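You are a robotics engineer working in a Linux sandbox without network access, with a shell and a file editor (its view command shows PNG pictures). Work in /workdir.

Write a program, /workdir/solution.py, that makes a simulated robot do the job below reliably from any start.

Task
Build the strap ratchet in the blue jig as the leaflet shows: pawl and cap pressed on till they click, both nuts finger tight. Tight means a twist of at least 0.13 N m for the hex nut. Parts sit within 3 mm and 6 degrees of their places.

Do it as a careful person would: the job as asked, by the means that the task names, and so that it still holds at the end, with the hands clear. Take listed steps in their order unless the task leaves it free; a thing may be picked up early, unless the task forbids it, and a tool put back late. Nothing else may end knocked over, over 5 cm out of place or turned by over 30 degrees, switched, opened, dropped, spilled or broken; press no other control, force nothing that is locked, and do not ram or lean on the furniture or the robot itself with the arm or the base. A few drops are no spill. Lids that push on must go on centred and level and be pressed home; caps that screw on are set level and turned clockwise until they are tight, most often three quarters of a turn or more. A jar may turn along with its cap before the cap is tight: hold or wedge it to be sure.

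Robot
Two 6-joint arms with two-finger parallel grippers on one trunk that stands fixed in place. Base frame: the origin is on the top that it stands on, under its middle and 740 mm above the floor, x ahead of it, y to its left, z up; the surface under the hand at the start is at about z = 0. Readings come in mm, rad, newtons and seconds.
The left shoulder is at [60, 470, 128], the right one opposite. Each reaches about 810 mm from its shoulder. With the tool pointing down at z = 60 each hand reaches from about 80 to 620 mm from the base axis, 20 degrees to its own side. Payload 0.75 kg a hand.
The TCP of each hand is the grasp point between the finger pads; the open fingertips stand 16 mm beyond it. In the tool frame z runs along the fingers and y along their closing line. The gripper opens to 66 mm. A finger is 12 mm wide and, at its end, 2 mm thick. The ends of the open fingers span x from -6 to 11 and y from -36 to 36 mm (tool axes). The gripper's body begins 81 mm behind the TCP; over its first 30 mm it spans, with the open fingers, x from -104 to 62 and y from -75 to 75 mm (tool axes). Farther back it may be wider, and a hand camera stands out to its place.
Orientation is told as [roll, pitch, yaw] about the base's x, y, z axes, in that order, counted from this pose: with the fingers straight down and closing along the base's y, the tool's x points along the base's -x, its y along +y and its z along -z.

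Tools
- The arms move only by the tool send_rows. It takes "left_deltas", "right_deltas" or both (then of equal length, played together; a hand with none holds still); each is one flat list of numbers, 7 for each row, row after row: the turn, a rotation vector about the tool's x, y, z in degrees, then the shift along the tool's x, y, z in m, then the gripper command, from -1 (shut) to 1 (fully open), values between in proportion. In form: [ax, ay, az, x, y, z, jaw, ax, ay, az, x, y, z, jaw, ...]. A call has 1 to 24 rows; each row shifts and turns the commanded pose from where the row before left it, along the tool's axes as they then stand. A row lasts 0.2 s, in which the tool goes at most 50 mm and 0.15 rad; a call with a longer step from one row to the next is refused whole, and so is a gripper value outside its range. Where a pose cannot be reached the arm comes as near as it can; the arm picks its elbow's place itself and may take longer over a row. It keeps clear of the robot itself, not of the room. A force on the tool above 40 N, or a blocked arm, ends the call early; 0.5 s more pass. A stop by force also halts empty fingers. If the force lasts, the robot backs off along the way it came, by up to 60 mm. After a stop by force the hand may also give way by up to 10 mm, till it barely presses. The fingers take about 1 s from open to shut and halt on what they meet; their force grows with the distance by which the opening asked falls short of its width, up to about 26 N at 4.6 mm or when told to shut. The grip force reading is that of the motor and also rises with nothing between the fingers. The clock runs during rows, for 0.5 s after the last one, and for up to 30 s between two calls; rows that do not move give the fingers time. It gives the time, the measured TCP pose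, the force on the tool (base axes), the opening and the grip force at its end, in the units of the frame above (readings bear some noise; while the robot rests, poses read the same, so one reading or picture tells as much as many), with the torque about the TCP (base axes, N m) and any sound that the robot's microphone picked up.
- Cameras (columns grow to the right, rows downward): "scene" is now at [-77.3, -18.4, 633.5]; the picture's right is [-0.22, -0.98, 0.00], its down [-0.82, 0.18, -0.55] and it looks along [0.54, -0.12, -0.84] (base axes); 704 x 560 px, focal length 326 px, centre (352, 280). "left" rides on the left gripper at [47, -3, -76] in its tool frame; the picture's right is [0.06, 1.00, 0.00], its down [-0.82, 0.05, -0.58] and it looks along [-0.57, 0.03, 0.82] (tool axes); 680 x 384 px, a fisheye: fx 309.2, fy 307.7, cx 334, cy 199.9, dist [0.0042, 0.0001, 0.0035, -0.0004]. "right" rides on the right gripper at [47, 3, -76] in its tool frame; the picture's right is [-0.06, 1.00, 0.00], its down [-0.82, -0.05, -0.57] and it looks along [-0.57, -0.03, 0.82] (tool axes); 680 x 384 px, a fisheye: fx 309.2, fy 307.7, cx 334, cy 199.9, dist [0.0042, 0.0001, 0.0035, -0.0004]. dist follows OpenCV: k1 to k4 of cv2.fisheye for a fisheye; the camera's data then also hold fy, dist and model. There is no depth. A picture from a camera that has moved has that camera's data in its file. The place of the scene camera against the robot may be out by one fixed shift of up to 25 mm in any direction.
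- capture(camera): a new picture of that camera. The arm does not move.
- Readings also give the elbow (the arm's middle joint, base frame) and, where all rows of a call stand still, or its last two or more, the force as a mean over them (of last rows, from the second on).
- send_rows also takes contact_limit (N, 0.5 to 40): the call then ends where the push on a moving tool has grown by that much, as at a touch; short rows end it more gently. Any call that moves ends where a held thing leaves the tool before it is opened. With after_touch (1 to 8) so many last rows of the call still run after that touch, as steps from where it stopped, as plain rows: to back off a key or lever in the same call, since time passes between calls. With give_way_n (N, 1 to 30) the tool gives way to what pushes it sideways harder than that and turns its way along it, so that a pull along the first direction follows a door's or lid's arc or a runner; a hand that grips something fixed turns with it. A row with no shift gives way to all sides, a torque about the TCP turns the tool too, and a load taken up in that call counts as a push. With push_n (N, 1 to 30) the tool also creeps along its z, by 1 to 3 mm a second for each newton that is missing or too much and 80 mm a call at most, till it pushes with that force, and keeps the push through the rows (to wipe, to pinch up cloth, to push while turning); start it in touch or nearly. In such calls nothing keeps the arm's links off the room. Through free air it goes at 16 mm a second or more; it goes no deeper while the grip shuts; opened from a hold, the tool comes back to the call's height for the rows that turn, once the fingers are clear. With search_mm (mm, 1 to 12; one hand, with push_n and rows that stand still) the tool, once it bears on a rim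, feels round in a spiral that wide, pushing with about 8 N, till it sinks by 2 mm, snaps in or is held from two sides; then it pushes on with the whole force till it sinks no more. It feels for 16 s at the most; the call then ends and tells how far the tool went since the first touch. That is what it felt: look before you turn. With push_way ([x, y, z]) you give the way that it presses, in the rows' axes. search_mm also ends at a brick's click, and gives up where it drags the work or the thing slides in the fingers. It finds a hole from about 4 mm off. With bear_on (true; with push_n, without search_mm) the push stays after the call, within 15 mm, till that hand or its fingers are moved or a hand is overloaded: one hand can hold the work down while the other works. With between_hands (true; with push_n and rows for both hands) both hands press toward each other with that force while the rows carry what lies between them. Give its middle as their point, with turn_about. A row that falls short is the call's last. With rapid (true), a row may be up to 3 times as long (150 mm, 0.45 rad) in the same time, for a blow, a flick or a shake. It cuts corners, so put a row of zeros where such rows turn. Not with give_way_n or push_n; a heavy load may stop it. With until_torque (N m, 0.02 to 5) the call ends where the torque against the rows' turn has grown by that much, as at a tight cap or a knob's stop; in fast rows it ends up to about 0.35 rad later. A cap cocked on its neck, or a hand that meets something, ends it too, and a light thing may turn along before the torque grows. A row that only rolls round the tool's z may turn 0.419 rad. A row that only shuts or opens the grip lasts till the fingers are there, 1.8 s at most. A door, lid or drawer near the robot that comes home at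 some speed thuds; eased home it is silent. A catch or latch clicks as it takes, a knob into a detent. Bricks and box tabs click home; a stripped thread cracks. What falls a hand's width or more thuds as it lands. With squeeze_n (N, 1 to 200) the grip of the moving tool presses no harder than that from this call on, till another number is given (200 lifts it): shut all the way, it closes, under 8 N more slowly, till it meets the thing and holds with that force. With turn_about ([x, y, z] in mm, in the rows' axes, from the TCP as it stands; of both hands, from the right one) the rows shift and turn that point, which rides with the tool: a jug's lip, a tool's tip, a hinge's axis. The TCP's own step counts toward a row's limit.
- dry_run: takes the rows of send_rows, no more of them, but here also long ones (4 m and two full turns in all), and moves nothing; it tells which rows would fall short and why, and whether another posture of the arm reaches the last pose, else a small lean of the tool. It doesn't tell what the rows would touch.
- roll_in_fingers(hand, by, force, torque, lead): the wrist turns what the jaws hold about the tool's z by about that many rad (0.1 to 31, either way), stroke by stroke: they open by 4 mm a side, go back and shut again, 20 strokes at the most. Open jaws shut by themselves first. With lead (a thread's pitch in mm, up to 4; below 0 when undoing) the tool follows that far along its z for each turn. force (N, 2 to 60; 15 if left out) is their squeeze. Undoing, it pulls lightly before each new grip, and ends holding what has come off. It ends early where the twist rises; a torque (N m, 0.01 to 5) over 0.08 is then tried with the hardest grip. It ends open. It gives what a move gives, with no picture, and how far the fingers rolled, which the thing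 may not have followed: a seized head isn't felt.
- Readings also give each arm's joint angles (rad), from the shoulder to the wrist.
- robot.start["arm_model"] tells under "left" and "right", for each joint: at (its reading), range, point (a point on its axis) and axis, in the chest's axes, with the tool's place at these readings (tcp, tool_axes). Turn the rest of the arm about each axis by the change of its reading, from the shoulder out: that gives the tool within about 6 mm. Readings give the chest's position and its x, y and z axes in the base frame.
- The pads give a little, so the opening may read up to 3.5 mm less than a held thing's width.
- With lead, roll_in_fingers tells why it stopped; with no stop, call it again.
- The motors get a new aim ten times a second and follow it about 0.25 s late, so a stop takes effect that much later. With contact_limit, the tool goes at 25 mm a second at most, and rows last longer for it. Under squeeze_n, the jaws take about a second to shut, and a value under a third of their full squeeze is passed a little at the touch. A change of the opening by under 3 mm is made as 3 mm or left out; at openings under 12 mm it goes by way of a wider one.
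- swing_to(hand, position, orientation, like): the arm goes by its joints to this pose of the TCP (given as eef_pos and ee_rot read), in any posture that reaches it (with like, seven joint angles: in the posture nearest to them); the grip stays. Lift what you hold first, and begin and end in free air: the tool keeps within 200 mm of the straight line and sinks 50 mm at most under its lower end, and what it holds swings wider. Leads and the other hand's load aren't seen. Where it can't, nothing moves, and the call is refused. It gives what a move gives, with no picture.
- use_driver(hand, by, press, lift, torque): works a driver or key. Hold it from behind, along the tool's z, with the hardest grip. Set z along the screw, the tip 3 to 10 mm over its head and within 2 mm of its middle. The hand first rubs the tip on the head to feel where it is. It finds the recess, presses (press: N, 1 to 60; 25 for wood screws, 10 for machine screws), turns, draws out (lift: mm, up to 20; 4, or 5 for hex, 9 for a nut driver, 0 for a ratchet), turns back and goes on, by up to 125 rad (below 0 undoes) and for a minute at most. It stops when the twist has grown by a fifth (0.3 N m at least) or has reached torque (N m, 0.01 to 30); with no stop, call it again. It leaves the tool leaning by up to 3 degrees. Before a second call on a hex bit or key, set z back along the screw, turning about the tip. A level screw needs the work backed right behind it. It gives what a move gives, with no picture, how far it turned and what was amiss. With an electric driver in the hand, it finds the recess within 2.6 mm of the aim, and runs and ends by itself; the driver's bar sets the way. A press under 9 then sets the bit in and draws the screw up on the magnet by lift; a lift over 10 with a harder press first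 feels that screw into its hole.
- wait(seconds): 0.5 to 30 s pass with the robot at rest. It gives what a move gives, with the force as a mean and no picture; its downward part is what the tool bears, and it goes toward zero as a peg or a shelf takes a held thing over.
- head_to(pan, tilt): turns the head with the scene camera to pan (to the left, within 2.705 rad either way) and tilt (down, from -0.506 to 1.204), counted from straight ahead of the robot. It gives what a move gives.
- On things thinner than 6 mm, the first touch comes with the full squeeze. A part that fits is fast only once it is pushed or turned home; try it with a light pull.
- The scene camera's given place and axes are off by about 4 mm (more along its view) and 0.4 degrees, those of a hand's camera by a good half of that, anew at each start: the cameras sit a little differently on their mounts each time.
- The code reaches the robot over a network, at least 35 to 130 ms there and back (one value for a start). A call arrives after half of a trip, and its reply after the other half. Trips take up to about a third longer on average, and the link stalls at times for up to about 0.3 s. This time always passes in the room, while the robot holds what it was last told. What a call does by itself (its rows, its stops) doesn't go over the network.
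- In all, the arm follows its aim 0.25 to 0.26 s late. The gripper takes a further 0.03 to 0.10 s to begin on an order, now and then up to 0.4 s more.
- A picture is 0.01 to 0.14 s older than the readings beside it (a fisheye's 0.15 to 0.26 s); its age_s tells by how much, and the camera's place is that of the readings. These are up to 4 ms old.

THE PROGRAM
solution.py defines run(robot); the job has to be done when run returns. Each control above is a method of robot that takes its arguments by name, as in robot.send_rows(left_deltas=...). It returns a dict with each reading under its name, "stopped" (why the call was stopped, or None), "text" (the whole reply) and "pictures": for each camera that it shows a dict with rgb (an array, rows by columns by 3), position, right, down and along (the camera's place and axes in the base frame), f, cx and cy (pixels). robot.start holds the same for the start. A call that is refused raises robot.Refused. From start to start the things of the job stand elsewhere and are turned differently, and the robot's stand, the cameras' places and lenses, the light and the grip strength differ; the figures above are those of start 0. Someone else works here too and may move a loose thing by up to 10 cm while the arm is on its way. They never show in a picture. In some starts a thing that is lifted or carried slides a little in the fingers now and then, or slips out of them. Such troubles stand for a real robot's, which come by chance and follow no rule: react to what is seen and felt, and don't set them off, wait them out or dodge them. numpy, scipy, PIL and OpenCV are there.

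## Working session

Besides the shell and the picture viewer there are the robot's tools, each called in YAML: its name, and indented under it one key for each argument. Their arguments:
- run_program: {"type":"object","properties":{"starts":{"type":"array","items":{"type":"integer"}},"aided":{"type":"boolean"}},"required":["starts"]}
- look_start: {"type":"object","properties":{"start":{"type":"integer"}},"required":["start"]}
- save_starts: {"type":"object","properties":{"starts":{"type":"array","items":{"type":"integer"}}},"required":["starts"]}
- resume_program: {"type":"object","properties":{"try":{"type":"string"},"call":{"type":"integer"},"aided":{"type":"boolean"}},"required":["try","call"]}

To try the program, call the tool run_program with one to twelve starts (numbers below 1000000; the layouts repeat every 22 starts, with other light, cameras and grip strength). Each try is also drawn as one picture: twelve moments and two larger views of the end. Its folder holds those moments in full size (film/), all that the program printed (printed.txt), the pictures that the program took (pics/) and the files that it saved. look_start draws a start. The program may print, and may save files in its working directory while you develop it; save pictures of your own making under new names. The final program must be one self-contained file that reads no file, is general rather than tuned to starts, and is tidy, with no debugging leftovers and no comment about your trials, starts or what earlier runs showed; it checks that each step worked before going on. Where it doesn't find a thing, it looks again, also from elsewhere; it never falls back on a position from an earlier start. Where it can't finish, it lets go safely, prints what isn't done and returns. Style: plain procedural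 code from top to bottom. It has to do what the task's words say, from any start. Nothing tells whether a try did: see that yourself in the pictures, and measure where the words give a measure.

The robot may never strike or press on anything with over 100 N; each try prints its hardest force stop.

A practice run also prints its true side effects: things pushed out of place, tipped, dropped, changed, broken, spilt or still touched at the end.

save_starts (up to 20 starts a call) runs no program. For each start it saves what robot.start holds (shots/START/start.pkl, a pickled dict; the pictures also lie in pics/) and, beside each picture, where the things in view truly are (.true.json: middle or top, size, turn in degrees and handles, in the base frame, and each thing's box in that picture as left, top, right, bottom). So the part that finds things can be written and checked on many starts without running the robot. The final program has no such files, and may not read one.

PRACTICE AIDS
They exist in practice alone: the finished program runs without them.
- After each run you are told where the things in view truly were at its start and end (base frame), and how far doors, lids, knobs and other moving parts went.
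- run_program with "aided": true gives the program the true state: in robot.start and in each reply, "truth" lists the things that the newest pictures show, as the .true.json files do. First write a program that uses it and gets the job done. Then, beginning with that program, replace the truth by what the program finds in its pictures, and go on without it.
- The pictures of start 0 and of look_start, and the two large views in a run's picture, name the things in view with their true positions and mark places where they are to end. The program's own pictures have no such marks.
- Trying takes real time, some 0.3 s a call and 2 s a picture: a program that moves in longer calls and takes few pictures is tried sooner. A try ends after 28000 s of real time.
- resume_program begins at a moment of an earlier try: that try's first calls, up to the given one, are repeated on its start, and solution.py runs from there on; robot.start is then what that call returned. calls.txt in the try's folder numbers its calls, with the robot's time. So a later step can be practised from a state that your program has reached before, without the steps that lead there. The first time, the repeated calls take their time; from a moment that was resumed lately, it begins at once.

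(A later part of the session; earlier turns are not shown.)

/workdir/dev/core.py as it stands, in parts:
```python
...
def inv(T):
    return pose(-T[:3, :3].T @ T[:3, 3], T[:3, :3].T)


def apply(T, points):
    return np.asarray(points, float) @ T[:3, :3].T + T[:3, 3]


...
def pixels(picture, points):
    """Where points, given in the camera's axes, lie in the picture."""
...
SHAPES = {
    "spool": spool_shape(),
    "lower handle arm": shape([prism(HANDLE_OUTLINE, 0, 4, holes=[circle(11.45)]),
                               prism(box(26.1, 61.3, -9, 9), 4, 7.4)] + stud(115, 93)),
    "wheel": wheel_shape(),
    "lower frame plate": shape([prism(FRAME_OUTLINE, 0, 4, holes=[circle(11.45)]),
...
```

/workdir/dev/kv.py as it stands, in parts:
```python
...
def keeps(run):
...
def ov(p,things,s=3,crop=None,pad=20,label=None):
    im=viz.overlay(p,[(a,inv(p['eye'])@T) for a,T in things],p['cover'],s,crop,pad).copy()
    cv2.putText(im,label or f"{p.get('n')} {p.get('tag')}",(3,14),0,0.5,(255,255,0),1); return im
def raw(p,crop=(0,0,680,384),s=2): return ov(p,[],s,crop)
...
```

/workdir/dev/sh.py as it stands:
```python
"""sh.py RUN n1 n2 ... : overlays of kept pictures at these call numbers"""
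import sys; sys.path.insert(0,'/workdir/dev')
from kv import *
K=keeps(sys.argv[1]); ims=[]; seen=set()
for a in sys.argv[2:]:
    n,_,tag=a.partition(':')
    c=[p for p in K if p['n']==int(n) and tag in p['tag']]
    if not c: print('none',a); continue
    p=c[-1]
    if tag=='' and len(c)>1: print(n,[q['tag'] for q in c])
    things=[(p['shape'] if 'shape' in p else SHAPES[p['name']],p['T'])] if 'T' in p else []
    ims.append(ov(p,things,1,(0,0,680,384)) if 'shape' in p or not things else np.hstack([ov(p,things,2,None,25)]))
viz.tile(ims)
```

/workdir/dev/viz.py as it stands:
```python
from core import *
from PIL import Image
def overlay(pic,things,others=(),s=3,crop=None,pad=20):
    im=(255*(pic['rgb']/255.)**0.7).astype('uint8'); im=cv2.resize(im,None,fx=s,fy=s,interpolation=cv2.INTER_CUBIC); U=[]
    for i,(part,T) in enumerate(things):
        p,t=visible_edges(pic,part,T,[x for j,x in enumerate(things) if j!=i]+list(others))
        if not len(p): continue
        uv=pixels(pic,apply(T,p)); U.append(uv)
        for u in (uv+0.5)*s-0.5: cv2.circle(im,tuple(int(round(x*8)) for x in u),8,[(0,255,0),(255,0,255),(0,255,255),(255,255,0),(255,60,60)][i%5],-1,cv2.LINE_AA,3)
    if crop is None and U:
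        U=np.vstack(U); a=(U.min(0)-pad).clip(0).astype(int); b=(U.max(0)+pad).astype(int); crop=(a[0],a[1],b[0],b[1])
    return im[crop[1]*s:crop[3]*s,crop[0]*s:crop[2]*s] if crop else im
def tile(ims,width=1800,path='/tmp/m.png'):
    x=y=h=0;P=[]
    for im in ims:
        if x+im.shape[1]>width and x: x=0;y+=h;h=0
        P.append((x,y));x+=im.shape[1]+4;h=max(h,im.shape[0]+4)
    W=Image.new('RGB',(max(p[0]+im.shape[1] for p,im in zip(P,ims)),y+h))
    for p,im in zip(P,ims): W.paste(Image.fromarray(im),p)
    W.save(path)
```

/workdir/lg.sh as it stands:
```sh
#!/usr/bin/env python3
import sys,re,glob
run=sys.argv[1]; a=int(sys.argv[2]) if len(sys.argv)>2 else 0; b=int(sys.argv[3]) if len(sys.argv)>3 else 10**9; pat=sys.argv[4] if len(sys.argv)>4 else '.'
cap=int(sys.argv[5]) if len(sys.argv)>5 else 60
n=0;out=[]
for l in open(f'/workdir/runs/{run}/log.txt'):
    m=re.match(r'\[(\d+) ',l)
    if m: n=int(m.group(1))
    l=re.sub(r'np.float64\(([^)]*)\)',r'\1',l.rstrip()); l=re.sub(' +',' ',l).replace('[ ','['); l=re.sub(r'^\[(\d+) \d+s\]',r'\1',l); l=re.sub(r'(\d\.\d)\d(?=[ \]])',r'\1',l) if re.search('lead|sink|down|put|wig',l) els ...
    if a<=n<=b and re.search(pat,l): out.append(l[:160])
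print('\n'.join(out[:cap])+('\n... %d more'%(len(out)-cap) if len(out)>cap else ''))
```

run_program:
  starts: [0,3,4,5,6,7,8,9,10,11,15,17]

```text
start 0: the program ran to its end; ended at 792 s after 311 calls; force stops 0; side effects: none; picture: runs/040_start0/film.png
truly, at the start (base frame, mm): slotted spool middle [380.0, -170.0, 49.0], turned -60.0 degrees; lower handle arm middle [314.0, 179.0, 67.0], turned -99.0 degrees; toothed wheel middle [273.0, -335.0, 23.0], turned -77.0 degrees; lower frame plate middle [239.0, 185.0, 59.0], turned -99.0 degrees; spacer sleeve middle [12.0, -147.0, 27.0], turned -35.0 degrees; handle grip middle [441.0, -263.0, 14.0], turned 101.0 degrees; upper frame plate middle [165.0, 196.0, 28.0], turned -99.0 degrees; toothed wheel middle [296.0, -432.0, 23.0], turned -77.0 degrees; upper handle arm middle [92.0, 213.0, 23.0], turned -99.0 degrees; locking pawl middle [130.0, -181.0, 7.0], turned 145.0 degrees; spool cap middle [291.0, -500.0, 16.0], turned 32.0 degrees; hex nut middle [343.0, -43.0, 6.0], turned 50.0 degrees; hex nut middle [340.0, -87.0, 6.0], turned -139.0 degrees; plate rest middle [205.0, 193.0, 11.0], turned -99.0 degrees; leaflet middle [519.0, -18.0, 133.0], turned -88.0 degrees; ratchet parts board middle [287.0, -393.0, 14.0], turned -77.0 degrees
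truly, at the end (base frame, mm): slotted spool middle [250.0, -101.0, 65.0], turned -88.0 degrees; lower handle arm middle [250.0, -155.0, 72.0], turned -90.0 degrees; toothed wheel middle [250.0, -100.0, 32.0], turned -89.0 degrees; lower frame plate middle [250.0, -54.0, 72.0], turned -90.0 degrees; spacer sleeve middle [12.0, -147.0, 27.0], turned -35.0 degrees; handle grip middle [441.0, -263.0, 14.0], turned 101.0 degrees; upper frame plate middle [165.0, 196.0, 28.0], turned -99.0 degrees; toothed wheel middle [296.0, -432.0, 23.0], turned -77.0 degrees; upper handle arm middle [92.0, 213.0, 23.0], turned -99.0 degrees; locking pawl middle [130.0, -181.0, 7.0], turned 145.0 degrees; spool cap middle [291.0, -500.0, 16.0], turned 32.0 degrees; hex nut middle [343.0, -43.0, 6.0], turned 50.0 degrees; hex nut middle [340.0, -87.0, 6.0], turned -139.0 degrees; ratchet parts board middle [287.0, -393.0, 14.0], turned -77.0 degrees
 place. Not done: grip, sleeve, upper frame plate, wheel, upper handle arm, cap, pawl, nut, nut.
[311 792s] end wall 2747 cpu 293

start 3: the simulator could not run this start; take another

start 4: the program did not end by itself; ended at 244 s after 90 calls; force stops 0; side effects: none; picture: runs/040_start4/film.png
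truly, at the start (base frame, mm): slotted spool middle [197.0, -390.0, 49.0], turned -5.0 degrees; lower handle arm middle [422.0, 349.0, 67.0], turned -70.0 degrees; toothed wheel middle [363.0, -265.0, 23.0], turned -87.0 degrees; lower frame plate middle [353.0, 319.0, 59.0], turned -70.0 degrees; spacer sleeve middle [274.0, -396.0, 36.0], turned 8.0 degrees; handle grip middle [167.0, -294.0, 35.0], turned 88.0 degrees; upper frame plate middle [282.0, 294.0, 28.0], turned -70.0 degrees; toothed wheel middle [368.0, -364.0, 23.0], turned -87.0 degrees; upper handle arm middle [210.0, 273.0, 23.0], turned -70.0 degrees; locking pawl middle [201.0, -129.0, 7.0], turned 24.0 degrees; spool cap middle [492.0, -112.0, 7.0], turned 101.0 degrees; hex nut middle [338.0, -499.0, 6.0], turned -34.0 degrees; hex nut middle [225.0, -11.0, 6.0], turned -80.0 degrees; plate rest middle [319.0, 310.0, 11.0], turned -70.0 degrees; ratchet parts board middle [366.0, -324.0, 14.0], turned -87.0 degrees; leaflet middle [642.0, 75.0, 133.0], turned -86.0 degrees
truly, at the end (base frame, mm): slotted spool middle [197.0, -390.0, 49.0], turned -5.0 degrees; lower handle arm middle [422.0, 349.0, 67.0], turned -70.0 degrees; toothed wheel middle [363.0, -265.0, 23.0], turned -87.0 degrees; lower frame plate middle [353.0, 319.0, 59.0], turned -70.0 degrees; spacer sleeve middle [274.0, -396.0, 36.0], turned 8.0 degrees; handle grip middle [167.0, -294.0, 35.0], turned 88.0 degrees; upper frame plate middle [282.0, 294.0, 28.0], turned -70.0 degrees; toothed wheel middle [368.0, -364.0, 23.0], turned -87.0 degrees; upper handle arm middle [210.0, 273.0, 23.0], turned -70.0 degrees; locking pawl middle [201.0, -129.0, 7.0], turned 24.0 degrees; spool cap middle [492.0, -112.0, 7.0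], turned 101.0 degrees; hex nut middle [338.0, -499.0, 6.0], turned -34.0 degrees; hex nut middle [225.0, -11.0, 6.0], turned -80.0 degrees; plate rest middle [319.0, 310.0, 11.0], turned -70.0 degrees; ratchet parts board middle [366.0, -324.0, 14.0], turned -87.0 degrees

start 5: the program ran to its end; ended at 2821 s after 1356 calls; force stops 0; side effects: none; picture: runs/040_start5/film.png
truly, at the start (base frame, mm): slotted spool middle [167.0, 63.0, 49.0], turned -83.0 degrees; lower handle arm middle [436.0, 432.0, 67.0], turned -67.0 degrees; toothed wheel middle [356.0, -157.0, 23.0], turned -88.0 degrees; lower frame plate middle [369.0, 398.0, 59.0], turned -67.0 degrees; spacer sleeve middle [258.0, 95.0, 27.0], turned -77.0 degrees; handle grip middle [484.0, -65.0, 35.0], turned -43.0 degrees; upper frame plate middle [300.0, 368.0, 28.0], turned -67.0 degrees; toothed wheel middle [360.0, -257.0, 23.0], turned -88.0 degrees; upper handle arm middle [229.0, 343.0, 23.0], turned -67.0 degrees; locking pawl middle [100.0, -131.0, 7.0], turned -166.0 degrees; spool cap middle [454.0, 1.0, 7.0], turned 107.0 degrees; hex nut middle [243.0, 46.0, 6.0], turned 62.0 degrees; hex nut middle [609.0, -213.0, 6.0], turned -1.0 degrees; ratchet parts board middle [358.0, -217.0, 14.0], turned -88.0 degrees; plate rest middle [336.0, 387.0, 11.0], turned -67.0 degrees; leaflet middle [652.0, 38.0, 133.0], turned -92.0 degrees
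truly, at the end (base frame, mm): 
does not get into its place

Stopped: the nut does not get into its place. Not done: nut, nut.
[1356 2821s] end wall 6957 cpu 276

start 6: the program ran to its end; ended at 1368 s after 672 calls; force stops 0; side effects: none; picture: runs/040_start6/film.png
truly, at the start (base frame, mm): slotted spool middle [456.0, 52.0, 49.0], turned -102.0 degrees; lower handle arm middle [425.0, 354.0, 67.0], turned -64.0 degrees; toothed wheel middle [338.0, -257.0, 23.0], turned -88.0 degrees; lower frame plate middle [360.0, 317.0, 59.0], turned -64.0 degrees; spacer sleeve middle [267.0, 11.0, 27.0], turned -15.0 degrees; handle grip middle [446.0, -81.0, 35.0], turned -153.0 degrees; upper frame plate middle [292.0, 285.0, 28.0], turned -64.0 degrees; toothed wheel middle [341.0, -357.0, 23.0], turned -88.0 degrees; upper handle arm middle [222.0, 257.0, 23.0], turned -64.0 degrees; locking pawl middle [71.0, -59.0, 7.0], turned 79.0 degrees; spool cap middle [587.0, -297.0, 7.0], turned 40.0 degrees; hex nut middle [485.0, -139.0, 6.0], turned -56.0 degrees; hex nut middle [518.0, -378.0, 6.0], turned -154.0 degrees; plate rest middle [327.0, 305.0, 11.0], turned -64.0 degrees; leaflet middle [633.0, -22.0, 133.0], turned -91.0 degrees; ratchet parts board middle [340.0, -317.0, 14.0], turned -88.0 degrees
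truly, at the end (base frame, mm): slotted spool middle [349.0, 0.0, 65.0], turned -93.0 degrees; lower handle arm middle [350.0, -55.0, 72.0], turned -90.0 degrees; toothed wheel middle [349.0, 0.0, 32.0], turned -90.0 degrees; lower frame plate middle [350.0, 47.0, 72.0], turned -91.0 degrees; spacer sleeve middle [350.0, 100.0, 65.0], turned -69.0 degrees; handle grip middle [350.0, -114.0, 65.0], turned -143.0 degrees; upper frame plate middle [349.0, 47.0, 99.0], turned -91.0 degrees; toothed wheel middle [349.0, 0.0, 98.0], turned -91.0 degrees; upper handle arm middle [350.0, -55.0, 103.0], turned -89.0 degrees; locking pawl middle [351.0, 44.0, 103.0], turned -91.0 degrees; spool cap middle [349.0, 0.0, 112.0], turned 86.0 degrees; hex nut middle [350.0, -115.0, 111.0], turned -2.0 degrees; hex nut middle [350.0, 100.0, 102.0], turned -163.0 degrees; ratchet parts board middle [340.0, -317.0, 14.0], turned -88.0 degrees; plate rest middle [327.0, 305.0, 11.0], turned -64.0 degrees
1]
[666 1353s]    paint 0.8357771260997068
[666 1353s] checkpoint built13
The ratchet is built.
[672 1368s] end wall 3851 cpu 243

start 7: the program ran to its end; ended at 473 s after 162 calls; force stops 0; side effects: none; picture: runs/040_start7/film.png
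truly, at the start (base frame, mm): slotted spool middle [379.0, -348.0, 49.0], turned -51.0 degrees; lower handle arm middle [436.0, 339.0, 67.0], turned -96.0 degrees; toothed wheel middle [350.0, -140.0, 23.0], turned -90.0 degrees; lower frame plate middle [361.0, 342.0, 59.0], turned -96.0 degrees; spacer sleeve middle [292.0, -216.0, 36.0], turned 14.0 degrees; handle grip middle [541.0, -184.0, 35.0], turned -110.0 degrees; upper frame plate middle [286.0, 350.0, 28.0], turned -96.0 degrees; toothed wheel middle [350.0, -240.0, 23.0], turned -90.0 degrees; upper handle arm middle [212.0, 364.0, 23.0], turned -96.0 degrees; locking pawl middle [266.0, 115.0, 7.0], turned -139.0 degrees; spool cap middle [246.0, 18.0, 7.0], turned 1.0 degrees; hex nut middle [271.0, -32.0, 6.0], turned 115.0 degrees; hex nut middle [146.0, -206.0, 6.0], turned 70.0 degrees; ratchet parts board middle [350.0, -200.0, 14.0], turned -90.0 degrees; plate rest middle [326.0, 349.0, 11.0], turned -96.0 degrees; leaflet middle [617.0, 171.0, 133.0], turned -86.0 degrees
truly, at the end (base frame, mm): slotted spool middle [379.0, -348.0, 49.0], turned -51.0 degrees; lower handle arm middle [436.0, 339.0, 67.0], turned -96.0 degrees; toothed wheel middle [350.0, -140.0, 23.0], turned -90.0 degrees; lower frame plate middle [361.0, 342.0, 59.0], turned -96.0 degrees; spacer sleeve middle [292.0, -216.0, 36.0], turned 14.0 degrees; handle grip middle [541.0, -184.0, 35.0], turned -110.0 degrees; upper frame plate middle [286.0, 350.0, 28.0], turned -96.0 degrees; toothed wheel middle [350.0, -240.0, 23.0], turned -90.0 degrees; upper handle arm middle [212.0, 364.0, 23.0], turned -96.0 degrees; locking pawl middle [266.0, 115.0, 7.0], turned -139.0 degrees; spool cap middle [246.0, 18.0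, 7.0], turned 1.0 degrees; hex nut middle [271.0, -32.0, 6.0], turned 115.0 degrees; hex nut middle [146.0, -206.0, 6.0], turned 70.0 degrees; plate rest middle [326.0, 349.0, 11.0], turned -96.0 degrees
ower frame plate, grip, sleeve, upper frame plate, wheel, upper handle arm, cap, pawl, nut, nut.
[162 472s] end wall 2412 cpu 322

start 8: the simulator could not run this start; take another

start 9: the program did not end by itself; ended at 160 s after 82 calls; force stops 0; side effects: none; picture: runs/040_start9/film.png
truly, at the start (base frame, mm): slotted spool middle [539.0, -345.0, 49.0], turned -111.0 degrees; lower handle arm middle [422.0, 292.0, 67.0], turned -70.0 degrees; toothed wheel middle [350.0, -240.0, 23.0], turned -90.0 degrees; lower frame plate middle [353.0, 262.0, 59.0], turned -70.0 degrees; spacer sleeve middle [453.0, -141.0, 27.0], turned -99.0 degrees; handle grip middle [117.0, -341.0, 35.0], turned -94.0 degrees; upper frame plate middle [282.0, 237.0, 28.0], turned -70.0 degrees; toothed wheel middle [350.0, -340.0, 23.0], turned -90.0 degrees; upper handle arm middle [210.0, 216.0, 23.0], turned -70.0 degrees; locking pawl middle [231.0, -39.0, 7.0], turned -32.0 degrees; spool cap middle [226.0, -467.0, 7.0], turned -59.0 degrees; hex nut middle [114.0, -172.0, 6.0], turned 70.0 degrees; hex nut middle [179.0, 74.0, 6.0], turned -93.0 degrees; plate rest middle [319.0, 253.0, 11.0], turned -70.0 degrees; ratchet parts board middle [350.0, -300.0, 14.0], turned -90.0 degrees; leaflet middle [627.0, -16.0, 133.0], turned -86.0 degrees
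truly, at the end (base frame, mm): slotted spool middle [539.0, -345.0, 49.0], turned -111.0 degrees; lower handle arm middle [422.0, 292.0, 67.0], turned -70.0 degrees; toothed wheel middle [350.0, -240.0, 23.0], turned -90.0 degrees; lower frame plate middle [353.0, 262.0, 59.0], turned -70.0 degrees; spacer sleeve middle [453.0, -141.0, 27.0], turned -99.0 degrees; handle grip middle [117.0, -341.0, 35.0], turned -94.0 degrees; upper frame plate middle [282.0, 237.0, 28.0], turned -70.0 degrees; toothed wheel middle [350.0, -340.0, 23.0], turned -90.0 degrees; upper handle arm middle [210.0, 216.0, 23.0], turned -70.0 degrees; locking pawl middle [231.0, -39.0, 7.0], turned -32.0 degrees; spool cap middle [226.0, -467.0, 7.0], turned -59.0 degrees; hex nut middle [114.0, -172.0, 6.0], turned 70.0 degrees; hex nut middle [179.0, 74.0, 6.0], turned -93.0 degrees; plate rest middle [319.0, 253.0, 11.0], turned -70.0 degrees; ratchet parts board middle [350.0, -300.0, 14.0], turned -90.0 degrees

start 10: the program did not end by itself; ended at 147 s after 81 calls; force stops 0; side effects: none; picture: runs/040_start10/film.png
truly, at the start (base frame, mm): slotted spool middle [149.0, -45.0, 49.0], turned 53.0 degrees; lower handle arm middle [361.0, 281.0, 67.0], turned -76.0 degrees; toothed wheel middle [300.0, -290.0, 23.0], turned -90.0 degrees; lower frame plate middle [289.0, 258.0, 59.0], turned -76.0 degrees; spacer sleeve middle [122.0, -348.0, 27.0], turned 5.0 degrees; handle grip middle [367.0, -191.0, 14.0], turned 2.0 degrees; upper frame plate middle [217.0, 240.0, 28.0], turned -76.0 degrees; toothed wheel middle [300.0, -390.0, 23.0], turned -90.0 degrees; upper handle arm middle [142.0, 228.0, 23.0], turned -76.0 degrees; locking pawl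 middle [346.0, -517.0, 7.0], turned -118.0 degrees; spool cap middle [545.0, -395.0, 7.0], turned -24.0 degrees; hex nut middle [430.0, -81.0, 6.0], turned 160.0 degrees; hex nut middle [135.0, -136.0, 6.0], turned 29.0 degrees; ratchet parts board middle [300.0, -350.0, 14.0], turned -90.0 degrees; plate rest middle [255.0, 252.0, 11.0], turned -76.0 degrees; leaflet middle [591.0, -139.0, 133.0], turned -96.0 degrees
truly, at the end (base frame, mm): slotted spool middle [149.0, -45.0, 49.0], turned 53.0 degrees; lower handle arm middle [361.0, 281.0, 67.0], turned -76.0 degrees; toothed wheel middle [300.0, -290.0, 23.0], turned -90.0 degrees; lower frame plate middle [289.0, 258.0, 59.0], turned -76.0 degrees; spacer sleeve middle [122.0, -348.0, 27.0], turned 5.0 degrees; handle grip middle [367.0, -191.0, 14.0], turned 2.0 degrees; upper frame plate middle [217.0, 240.0, 28.0], turned -76.0 degrees; toothed wheel middle [300.0, -390.0, 23.0], turned -90.0 degrees; upper handle arm middle [142.0, 228.0, 23.0], turned -76.0 degrees; locking pawl middle [346.0, -517.0, 7.0], turned -118.0 degrees; spool cap middle [545.0, -395.0, 7.0], turned -24.0 degrees; hex nut middle [430.0, -81.0, 6.0], turned 160.0 degrees; hex nut middle [135.0, -136.0, 6.0], turned 29.0 degrees; ratchet parts board middle [300.0, -350.0, 14.0], turned -90.0 degrees; leaflet middle [591.0, -139.0, 133.0], turned -96.0 degrees; plate rest middle [255.0, 252.0, 11.0], turned -76.0 degrees

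start 11: the program ran to its end; ended at 580 s after 209 calls; force stops 0; side effects: none; picture: runs/040_start11/film.png
truly, at the start (base frame, mm): slotted spool middle [96.0, -335.0, 49.0], turned -24.0 degrees; lower handle arm middle [423.0, 243.0, 67.0], turned -98.0 degrees; toothed wheel middle [350.0, -240.0, 23.0], turned -90.0 degrees; lower frame plate middle [348.0, 248.0, 59.0], turned -98.0 degrees; spacer sleeve middle [474.0, -124.0, 27.0], turned -12.0 degrees; handle grip middle [462.0, -45.0, 35.0], turned -13.0 degrees; upper frame plate middle [273.0, 258.0, 28.0], turned -98.0 degrees; toothed wheel middle [350.0, -340.0, 23.0], turned -90.0 degrees; upper handle arm middle [200.0, 274.0, 23.0], turned -98.0 degrees; locking pawl middle [581.0, -282.0, 7.0], turned 178.0 degrees; spool cap middle [232.0, -458.0, 7.0], turned -127.0 degrees; hex nut middle [89.0, -131.0, 6.0], turned 4.0 degrees; hex nut middle [369.0, -470.0, 6.0], turned 159.0 degrees; ratchet parts board middle [350.0, -300.0, 14.0], turned -90.0 degrees; plate rest middle [313.0, 256.0, 11.0], turned -98.0 degrees; leaflet middle [646.0, 54.0, 133.0], turned -96.0 degrees
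truly, at the end (base frame, mm): slotted spool middle [350.0, 0.0, 65.0], turned 91.0 degrees; lower handle arm middle [146.0, -106.0, 46.0], turned -18.0 degrees; toothed wheel middle [350.0, -240.0, 23.0], turned -90.0 degrees; lower frame plate middle [348.0, 248.0, 59.0], turned -98.0 degrees; spacer sleeve middle [474.0, -124.0, 27.0], turned -12.0 degrees; handle grip middle [462.0, -45.0, 35.0], turned -13.0 degrees; upper frame plate middle [273.0, 258.0, 28.0], turned -98.0 degrees; toothed wheel middle [350.0, -340.0, 23.0], turned -90.0 degrees; upper handle arm middle [200.0, 274.0, 23.0], turned -98.0 degrees; locking pawl middle [581.0, -282.0, 7.0], turned 178.0 degrees; spool cap middle [232.0, -458.0, 7.0], turned -127.0 degrees; hex nut middle [89.0, -131.0, 6.0], turned 4.0 degrees; hex nut middle [369.0, -470.0, 6.0], turned 159.0 degrees; ratchet parts board middle [350.0, -300.0, 14.0], turned -90.0 degrees; plate rest middle [313.0, 256.0, 11.0], turned -98.0 degrees
ower frame plate, grip, sleeve, upper frame plate, wheel, upper handle arm, cap, pawl, nut, nut.
[209 580s] end wall 2444 cpu 222

start 15: the simulator could not run this start; take another

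start 17: the simulator could not run this start; take another
```

```bash
cd /workdir; free -m; for s in 4 9 10; do echo "-- $s"; tail -3 runs/040_start$s/printed.txt | cut -c1-200; ./lg.sh 040_start$s 70 999 "sweep|hint|TROUBLE" 5; done; du -sh runs; df -h /workdir | tail -1; ps aux --sort=-rss | head -5 | cut -c1-150
```

```text
               total        used        free      shared  buff/cache   available
Mem:            3984         336        3006          13         867        3647
Swap:              0           0           0
-- 4

-- 9

-- 10

4.4G	runs
/dev/vda        252G  6.0G   76G   8% /
USER       PID %CPU %MEM    VSZ   RSS TTY      STAT START   TIME COMMAND
root         1  0.3  0.3  66200 14288 ?        S<Ll 09:19   2:32 /process_api --firecracker-init --addr 0.0.0.0:2024 --max-ws-buffer-size 32768 --bloc
agent    28215  0.0  0.1   7112  4208 ?        R    20:27   0:00 ps aux --sort=-rss
agent    28217  0.0  0.0   7696  3376 ?        S    20:27   0:00 cut -c1-150
```

```bash
cd /workdir && P="=====|TROUBLE|put |MISPL|!!|push|tighten|SOUND|sweep|hint|Stopped"; ./lg.sh 040_start0 170 9999 "$P" 16 | cut -c1-170; echo; ./lg.sh 040_start7 0 9999 "$P" 14 | cut -c1-170; echo;  ./lg.sh 040_start11 0 9999 "$P" 22 | cut -c1-170
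```

```text
197 put 0 [-0.4 0.2 0.2 -0.4 -0.1 -0. ] pull [-0.4 1.4 1.5]
202 ===== wheel plan right from [272. -336. 22.] tilt 0 lean -0 turn -13 to [247. -102. 29.] [1.1 0.54 1.56 -0. 1.05 -0.25]
226 put 0 [0.3 -0.1 1.0 0.2 0.1 0.7] pull [-0.4 1.6 -3.8]
231 ===== lower frame plate plan left from [239. 179. 56.] tilt 0 lean 30 turn 180 to [248. -102. 33.] [-1.18 0.73 1.18 -0.28 0.77 0.54]
259 put 0 [-0.8 -0.0 0.1 0.0 -0.3 -0.0] pull [-0.6 -0.8 -5.4]
264 TROUBLE no hand can get at the grip
268 TROUBLE no hand can get at the grip
272 TROUBLE no hand can get at the grip
276 TROUBLE no hand can get at the grip
280 TROUBLE no hand can get at the grip
284 TROUBLE no hand can get at the grip
288 TROUBLE no hand can get at the grip
292 TROUBLE no hand can get at the grip
296 TROUBLE no hand can get at the grip
300 TROUBLE no hand can get at the grip
Stopped: the grip does not get into its place. Not done: grip, sleeve, upper frame plate, wheel, upper handle arm, cap, pawl, nut, nut.

113 sweep 29 unseen 162 missing ['spool'] [('lower h', 1.05), ('lower f', 0.85), ('upper f', 0.92), ('upper h', 0.97), ('wheel', 1.0), ('wheel', 0.9), ('grip', 
116 hint spool 0.89 [506.78 65.71 35.89] near [(0.0, 91), (0.64, 92), (0.72, 89), (0.72, 96)]
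116 TROUBLE no hand can get at the spool
120 TROUBLE no hand can get at the spool
124 TROUBLE no hand can get at the spool
128 TROUBLE no hand can get at the spool
132 TROUBLE no hand can get at the spool
136 TROUBLE no hand can get at the spool
140 TROUBLE no hand can get at the spool
144 TROUBLE no hand can get at the spool
148 TROUBLE no hand can get at the spool
152 TROUBLE no hand can get at the spool
Stopped: the spool does not get into its place. Not done: spool, lower handle arm, wheel, lower frame plate, grip, sleeve, upper frame plate, wheel, upper handl

121 sweep 31 unseen 147 missing ['upper frame plate'] [('lower h', 0.8), ('lower f', 0.95), ('upper h', 0.97), ('wheel', 1.0), ('wheel', 0.95), ('spool', 0.93),
132 sweep 5 unseen 497 missing [] [('upper f', 0.96)]
132 ===== spool plan right from [86. -334. 49.] tilt 0 lean 30 turn -45 to [344. 0. 16.] [1.09 0.65 1.42 -0.28 0.59 -2.64]
155 put 0 [-4.2 1.8 0.8 2.6 3.6 -0.5] pull [1.6 2.7 4.9]
161 ===== lower handle arm plan_relay left from [418. 241. 68.] tilt 0 lean -0 turn 75 to [195. 105. 0.] [-1.29 0.81 1.13 0. 1.2 -1.03]
182 ===== lower handle arm plan right from [195. 50. 46.] tilt 0 lean -0 turn 105 to [344. 0. 26.] [0.89 0.63 1.34 0. 1.17 0.64]
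194 TROUBLE the lower handle arm does not sit in the fingers as it should
 !! 201 send_rows stopped in row 3 (right hand): the held thing left the tool; the commanded pose is now the measured one []
Stopped: the lower handle arm slipped out of the fingers. Not done: lower handle arm, wheel, lower frame plate, grip, sleeve, upper frame plate, wheel, upper ha
```

```bash
cd /workdir && P="=====|TROUBLE|put |MISPL|!!|push|tighten|SOUND|sweep|hint|Stopped"; ./lg.sh 040_start5 140 9999 "$P" 75 | cut -c1-125
```

```text
144 ===== lower handle arm plan left from [437. 434. 66.] tilt 0 lean 20 turn 75 to [350. 101. 24.] [-1.12 0.86 1. 0.3 1.08 -
170 put 0 [0.2 0.7 0.6 0.2 0.2 0.1] pull [1.9 -0.3 -5.8]
176 ===== wheel plan_relay right from [357. -155. 23.] tilt 0 lean -0 turn -39 to [160. 0. 0.] [1.36 0.78 1.25 0. 1.12 0.46]
203 ===== wheel plan left from [159. 1. 2.] tilt 0 lean -0 turn -167 to [350. 101. 28.] [-0.91 0.7 1.27 0. 1.16 0.43]
232 put 0 [0.1 -0.3 0.8 -0.3 0.1 0.0] pull [3.4 0.2 0.1]
237 ===== lower frame plate plan left from [368. 398. 59.] tilt 0 lean -0 turn 180 to [350. 101. 32.] [-0.88 0.59 1.32 0. 1.2
256 put 0 [-0.0 -0.1 0.3 0.7 -0.6 -0.1] pull [2. 0.2 1.6]
261 ===== grip plan right from [486. -64. 33.] tilt 0 lean 20 turn 30 to [351. -14. 28.] [1. 0.69 1.26 0.03 0.84 -0.07]
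266 ===== grip plan right from [486. -63. 33.] tilt 0 lean 20 turn 45 to [351. -14. 28.] [1. 0.69 1.26 0.03 0.84 -0.07]
290 put 0 [0.7 -0.6 1.1 -0.7 0.4 -0.2] pull [0.6 0.9 2.4]
295 ===== sleeve plan left from [259. 96. 27.] tilt 0 lean -0 turn -30 to [350. 200. 36.] [-0.74 0.44 1.6 0. 1.1 -0.75]
319 put 0 [0.4 -0.4 0.1 0.4 -0.8 0.3] pull [1.6 0.2 -5. ]
324 ===== upper frame plate plan left from [301. 369. 27.] tilt 0 lean -0 turn 180 to [350. 100. 90.] [-0.85 0.52 1.36 0. 1.2
346 put 0 [-0.5 -0.3 0.2 0.7 -0.8 0.0] pull [0.6 -0.2 -0. ]
351 ===== wheel plan right from [363. -259. 18.] tilt 0 lean 30 turn -13 to [350. 100. 94.] [1.05 0.92 0.76 0.18 0.97 -0.36]
375 put 0 [-1.2 0.2 1.0 0.0 0.8 0.4] pull [1.1 0.3 5.9]
382 ===== upper handle arm plan left from [229. 345. 22.] tilt 0 lean -0 turn 0 to [349. 100. 98.] [-0.97 0.79 0.9 0. 1.46 0.
404 put 0 [1.0 0.3 -0.2 -0.8 -0.6 -0.2] pull [-0.3 -0.4 -4.2]
409 ===== cap plan left from [456. 3. 6.] tilt 0 lean 20 turn -90 to [350. 101. 104.] [-0.93 0.4 1.51 0.06 0.89 -0.18]
428 put 0 [-0.2 -0.5 0.9 1.2 -0.0 -0.5] pull [0.8 0.5 -3.8]
 SOUND 437 heard snap
437 push 12 [1.81 -1.32 -1.03] [-0.7 2.4 13.9] snap
442 ===== pawl plan left from [102. -129. 10.] tilt 0 lean 20 turn 135 to [355. 155. 94.] [-0.98 0.52 1.35 0.35 1.35 -1.85]
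462 put 0 [1.1 -0.1 2.4 -0.3 0.3 0.6] pull [-0.1 -0.1 -4.5]
 SOUND 471 heard snap
471 push 12 [0.44 -0.08 0.15] [-3.6 3.5 13. ] snap
475 ===== nut plan right from [244. 46. 7.] tilt 0 lean -0 turn 60 to [350. -14. 102.] [1. 0.9 0.66 0. 1.58 -0.05]
498 put 0 [-0.3 -0.7 12.0 2.0 -1.3 0.1] pull [1.1 -1.4 -7.6]
 !! 543 send_rows stopped in row 16 (right hand): the torque grew by the amount asked; the commanded pose is now the measured
554 tighten friction 0.06 [0. 0.24 0.31 0.4 ] w 18.3
561 MISPLACED nut
568 sweep 2 unseen 2 missing ['nut'] []
570 hint nut 0.95 [319.04 27.09 11.55] near [(0.89, 85), (0.92, 94), (0.95, 85), (0.9, 95), (0.0, 0)]
570 ===== nut plan_relay right from [612. -213. 8.] tilt 0 lean 30 turn 0 to [510. -385. 0.] [0.24 0.47 1.87 -0.39 0.32 0.59]
596 ===== nut plan right from [513. -384. 3.] tilt 0 lean -0 turn 0 to [350. -14. 102.] [1. 0.9 0.66 -0. 1.58 -0.05]
627 put 0 [0.1 -0.2 13.2 -0.0 -2.4 -0.6] pull [0.7 1. -11.2]
733 TROUBLE the nut does not get tight
 !! 752 send_rows stopped in row 13 (right hand): the held thing left the tool; the commanded pose is now the measured one []
757 TROUBLE the fingers missed the nut
857 TROUBLE the nut does not get tight
959 TROUBLE the nut does not get tight
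 SOUND 1035 heard thud
1037 TROUBLE the nut is not on its stud
1046 MISPLACED nut
1051 sweep 2 unseen 2 missing ['nut'] []
1053 hint nut 0.72 [454.12 -277.56 5.23] near [(0.31, 88), (0.31, 93), (0.28, 89), (0.31, 91), (0.2, 0), (0.31, 0)]
1055 hint nut 0.66 [452.07 -120.1 11.85] near [(0.12, 95), (0.13, 85), (0.17, 94), (0.09, 87), (0.0, 0), (0.2, 0), (0.0, 0)]
1057 sweep 1 unseen 831 missing [] [('nut', 0.95)]
1057 ===== nut plan right from [262. -44. 9.] tilt 0 lean -0 turn 0 to [350. -13. 102.] [1.01 0.91 0.65 -0. 1.58 -0.05]
1084 put 0 [0.0 -0.3 13.8 0.1 -2.4 -0.4 ] pull [1.8 -1.4 -17.2]
1097 put 1 [0.0 0.6 13.5 0.0 -1.9 -0.6] pull [0.3 -0.9 -14.4]
1109 put 2 [-0.3 0.5 13.9 -0.1 -2.9 0.2] pull [0.2 -1.6 -18. ]
1118 put 3 [-0.3 -0.1 16.1 0.4 -0.9 0.6] pull [2. -1.9 -3.5]
1127 put 4 [-0.3 1.1 14.3 0.7 0.1 -0.5] pull [-0.3 -0.1 -3.4]
1138 put 5 [-0.7 -0.0 14.9 -0.3 -1.1 0.1] pull [1.5 -2.4 -6. ]
1138 TROUBLE the nut does not go onto its seat
1151 ===== nut plan right from [230. -34. 7.] tilt 0 lean -0 turn 0 to [350. -14. 102.] [1. 0.9 0.66 0. 1.58 -0.05]
1173 put 0 [-1.6 -0.4 14.7 -0.0 -0.2 -0.0] pull [0.7 -1.2 -8.9]
1182 put 1 [-1.1 0.8 14.6 3.0 -2.4 -2.5] pull [0.3 -1.3 -2.6]
1194 put 2 [-0.8 0.5 14.6 1.0 -0.1 0.7] pull [1.3 -2.3 -9.7]
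1204 put 3 [-0.9 1.1 14.9 1.4 -1.6 0.4] pull [-0.4 -0.2 -6. ]
1216 put 4 [-0.6 1.2 15.4 0.6 -1.4 0.1] pull [0.1 0.1 -2.9]
1227 put 5 [-0.8 1.2 15.4 0.3 -2.1 0.1] pull [0.8 -1.9 -0.6]
1227 TROUBLE the nut does not go onto its seat
1240 ===== nut plan right from [231. -34. 7.] tilt 0 lean -0 turn 0 to [350. -14. 102.] [1. 0.9 0.66 0. 1.58 -0.05]
1266 put 0 [-0.9 -0.4 13.3 0.5 -2.1 -0.3] pull [0.6 -1.9 -9.2]
1280 put 1 [0.0 0.1 13.6 1.0 -2.6 -0.6] pull [-2.6 0.4 -11.5]
1298 put 2 [-0.1 0.2 13.9 -0.1 -2.2 -0.8] pull [-0.5 -1.3 -12.3]
1309 put 3 [0. -0.4 13.7 0.6 2.2 -0.4 ] pull [-0.6 0. -1.5]
1321 put 4 [-0.1 0.6 14.5 0.9 1.1 -0.4] pull [-4. 1.7 -5.6]
1336 put 5 [-0.6 -0.0 14.6 0.4 0.2 -0.4] pull [0.7 -1.1 -3. ]
1336 TROUBLE the nut does not go onto its seat
Stopped: the nut does not get into its place. Not done: nut, nut.
```

```bash
cd /workdir && P="TROUBLE|put |MISPL|!!|push|tighten|SOUND|sweep|hint|Stopped|relay|stroke"; ./lg.sh 040_start6 0 9999 "$P" 75 | cut -c1-105
```

```text
99 sweep 24 unseen 201 missing [] [('lower h', 0.93), ('lower f', 0.97), ('upper f', 0.9), ('upper h', 0.
122 put 0 [-0.0 -0.0 0.9 0.8 -0.4 0.2] pull [-0.7 -1.6 -4.2]
128 ===== lower handle arm plan_relay left from [423. 353. 68.] tilt 0 lean -0 turn 75 to [125. 140. 0.] 
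172 put 0 [-1.1 0.1 0.2 -0.2 -0.1 0.7] pull [-0.3 1.3 3.5]
197 put 0 [-0.3 -0.0 0.9 -0.0 0.2 0.2] pull [-1.8 0.6 -0.8]
226 put 0 [-0.2 0.3 0.7 1.3 -0.4 0.1] pull [-2.2 -0.3 -4.3]
257 put 0 [0.3 0.6 0.3 0.0 0.4 0.1] pull [0.8 1.7 -1.1]
288 put 0 [0.7 0.0 0.8 -0.2 -0.1 0.5] pull [-1.1 0.4 -4.8]
312 put 0 [-0.5 -0.6 0.2 0.6 -0.1 0.1] pull [-2.1 -0.7 4.2]
338 put 0 [0.4 -0.3 -0.1 0.3 -1.5 0.2] pull [-1.5 1.3 2.1]
368 put 0 [1.8 0.1 -0.1 -0.8 -0.4 0.3] pull [-2. -0.2 6.6]
393 put 0 [1.1 0.3 1.4 -0.3 1.1 0.1] pull [-2.2 -0.9 -5.5]
402 push 12 [2.05 1.52 1.43] [-0.4 -1.5 15. ]
403 push 19 [2.89 1.8 1.3 ] [2.3 0.3 23.1]
 SOUND 404 heard snap
404 push 26 [5.08 2.84 1.01] [1.7 -0.9 31.7] snap
432 put 0 [-0.3 -0.5 2.0 0. -0.3 0.0] pull [-0. -0.7 -6. ]
446 push 12 [2.1 2.53 0.03] [1.5 5.9 14.5]
 SOUND 447 heard snap
447 push 19 [3.01 3.63 -0.66] [2. 3.1 23.4] snap
467 put 0 [-0.5 0.1 12.9 -0.2 -1.9 -0.2] pull [1.2 1.9 -4.1]
469 stroke True q5 2.60 w 18.0 tq 0.02 height 12.3 tips 0.1 lag 0.9
476 stroke True q5 2.59 w 18.0 tq 0.09 height 9.2 tips 4.5 lag -2.7
484 stroke True q5 2.59 w 18.0 tq 0.02 height 7.8 tips 3.8 lag -7.1
490 stroke True q5 2.59 w 18.0 tq 0.02 height 6.6 tips 4.6 lag -7.5
496 stroke True q5 2.59 w 18.0 tq 0.01 height 5.3 tips 5.7 lag -7.2
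501 stroke True q5 2.59 w 18.0 tq 0.05 height 3.7 tips 5.2 lag -8.0
506 stroke True q5 2.59 w 18.0 tq 0.05 height 1.9 tips 5.8 lag -8.1
 !! 511 send_rows stopped in row 13 (right hand): the torque grew by the amount asked; the commanded pose
511 stroke False q5 0.43 w 18.0 tq -0.24 height 1.7 tips 5.3 lag 0.0
523 tighten friction 0.03 [0. 0.22 0.31 0.38] w 18.4
529 ===== nut plan_relay right from [518. -379. 9.] tilt 0 lean -0 turn 0 to [195. 0. 0.] [1.29 0.79 1.22
532 ===== nut plan_relay right from [522. -379. 7.] tilt 15 lean -0 turn 0 to [195. 0. 0.] [1.29 0.79 1.2
535 ===== nut plan_relay right from [523. -380. 7.] tilt 26 lean 10 turn 0 to [195. 0. 0.] [1.22 0.83 1.1
590 put 0 [-0.1 0.2 12.1 -0.2 -1.5 1.3] pull [-3.1 1.6 -15.2]
 !! 592 send_rows stopped in row 3 (left hand): the torque grew by the amount asked; the commanded pose i
592 stroke False q5 0.34 w 16.7 tq -0.12 height 12.0 tips -11.0 lag 0.0
597 TROUBLE the fingers missed the nut
609 stroke True q5 2.60 w 18.0 tq 0.07 height 11.6 tips 2.1 lag -4.8
616 stroke True q5 2.59 w 18.0 tq 0.09 height 10.2 tips 3.7 lag -5.1
621 stroke True q5 2.59 w 18.0 tq 0.11 height 9.0 tips 2.8 lag -7.1
628 stroke True q5 2.59 w 18.0 tq 0.09 height 7.3 tips 4.8 lag -4.1
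633 stroke True q5 2.59 w 18.0 tq 0.01 height 5.7 tips 3.6 lag -7.8
639 stroke True q5 2.59 w 18.0 tq 0.04 height 4.4 tips 4.7 lag -7.6
644 stroke True q5 2.60 w 18.0 tq 0.03 height 3.1 tips 4.8 lag -8.6
 !! 649 send_rows stopped in row 16 (left hand): the torque grew by the amount asked; the commanded pose 
649 stroke False q5 1.44 w 18.4 tq -0.13 height 2.1 tips 4.7 lag 0.0
661 tighten friction 0.01 [0. 0.35 0.43] w 18.0
```

```bash
cd /workdir && ./lg.sh 040_start5 541 561 . 24 | cut -c1-130; ./lg.sh 040_start6 576 592 . 24 | cut -c1-130; python3 dev/sh.py 040_start5 547:nut 557:built 561:built 557:jig 561:jig
```

```text
541 down [-0.5 0.4 -0.0] lag -5.1
 !! 543 send_rows stopped in row 16 (right hand): the torque grew by the amount asked; the commanded pose is now the measured one 
543 stroke False q5 1.30 w 18.3 tq -0.06 height -0.1 tips 4.1 lag 0.0
546 nut 0.58 [0.33 0.31 1.24] to tool [-0.74 -0.76 17.83] yaw 3
548 down [-4.3 -2.7 3.3] lag 1.0
549 down [-0.1 -1.0 3.2] lag 4.2
550 down [0.3 0.2 3.0] lag 7.3
554 tighten friction 0.06 [0. 0.24 0.31 0.4 ] w 18.3
559 jig found 0.79 [-0.47 1.85 1.35 0. 0. 0.09]
559 built nut [0.36 0.32 0.3 0.31] [0.67 0.03 -1.02 -0.02 0.01 2.51]
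559 paint 0.6774193548387096
561 jig found 0.77 [-0.24 1.78 1.72 0. 0. 0.25]
561 built nut [0.29 0.34 0.35 0.27] [6.32 0.54 -1.61 -0.14 -1.78 4.02]
561 paint 0.592375366568915
561 MISPLACED nut
576 lead 10 [0.2 -0.2 12.2 0.8 1.2 0.0] pull [-1.2 -1.7 5.1]
577 lead 10 [0.2 -0.3 12.1 0.8 1.2 0.0] pull [-1.5 -1.5 2.7]
578 lead 10 [-0.0 -0.3 12.0 0.8 1.3 0.1] pull [-1.5 -1.2 0.2]
579 lead 10 [-0. -0.2 11.9 1.1 1.4 0.0] pull [-1.5 -1. -2.2]
580 lead 9 [-0.0 -0.3 11.9 1.1 1.4 0.0] pull [-1.6 -0.7 -4.7]
581 sink [0.1 -0.4 11.8 1.0 1.4 0.0] pull [-1.7 -0.7 -6.6]
582 sink [0.1 -0.4 11.6 1.0 1.5 -0.2] pull [-1.8 -0.6 -8.4]
584 wiggle [-0.0 -0.8 10.4 1. 1.3 -0.3] pull [-1.6 -0.2 -6.2]
585 sink [0.0 -1.4 8.8 0.9 1.4 -0.3 ] pull [-1.9 0.3 -8.6]
586 sink [0.4 -2.1 6.3 0.6 1.4 -0.2] pull [-2.4 0.8 -10. ]
587 sink [1.2 -3.2 1.3 0.5 1.3 -0.1] pull [-3.4 1.7 -9.1]
588 sink [1.0 -3.2 1.3 0.3 1.2 -0.0] pull [-3.2 1.7 -12.2]
589 sink [1.0 -3.2 1.2 0.0 1.0 -0.0] pull [-3.1 1.6 -15.2]
590 held found 0.99 [3.51 -0.11 -10.43 -2.07 -1.65 -1.41] w 16.7
590 jig found 0.90 [0.28 -0.6 0.35 0. 0. -0.05]
590 mate found 0.94 [0.26 0.16 0.01 -0.04 -0.01 -0.03]
590 put 0 [-0.1 0.2 12.1 -0.2 -1.5 1.3] pull [-3.1 1.6 -15.2]
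 !! 592 send_rows stopped in row 3 (left hand): the torque grew by the amount asked; the commanded pose is now the measured one []
592 stroke False q5 0.34 w 16.7 tq -0.12 height 12.0 tips -11.0 lag 0.0
none 547:nut
none 557:built
none 557:jig
```

View /tmp/m.png

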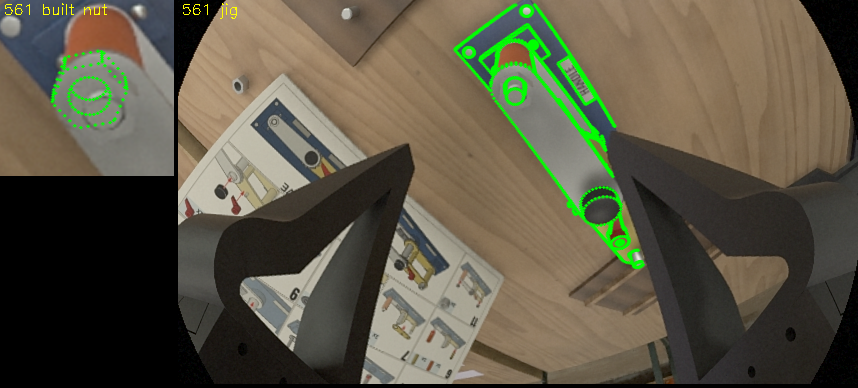

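```bash
cd /workdir && cat > dev/nutv.py <<'EOF'
import sys; sys.path.insert(0,'/workdir/dev')
from kv import *
ims=[]
for run,a,b in (('040_start5',495,560),('040_start6',495,526),('039_start1',1290,1310)):
    K=[p for p in keeps(run) if a<=p['n']<=b and p['tag'] in('nut','built nut')]
    for p in K[-6:]:
        u=pixels(p,apply(inv(p['eye'])@p['T'],6*Z)).astype(int); c=(u[0]-60,max(u[1]-60,0),u[0]+60,u[1]+60)
        ims.append(np.vstack([raw(p,c,2),ov(p,[(SHAPES['nut'],p['T'])],2,c)]))
viz.tile(ims)
EOF
python3 dev/nutv.py; ./lg.sh 040_start5 495 560 "  nut|stroke" | cut -c1-100
```

```text
500 stroke True q5 2.59 w 18.0 tq -0.02 height 11.3 tips 0.7 lag 0.9
506 stroke True q5 2.59 w 18.0 tq 0.03 height 8.4 tips 1.7 lag -10.3
511 stroke True q5 2.60 w 18.0 tq 0.02 height 6.9 tips 2.9 lag -10.7
517 stroke True q5 2.59 w 18.0 tq 0.01 height 5.5 tips 3.9 lag -8.0
524 stroke True q5 2.59 w 18.0 tq 0.05 height 4.1 tips 4.0 lag -8.0
531 stroke True q5 2.59 w 18.0 tq 0.03 height 2.7 tips 1.8 lag -10.2
537 stroke True q5 2.60 w 18.0 tq 0.06 height 1.0 tips 3.4 lag -8.5
543 stroke False q5 1.30 w 18.3 tq -0.06 height -0.1 tips 4.1 lag 0.0
```

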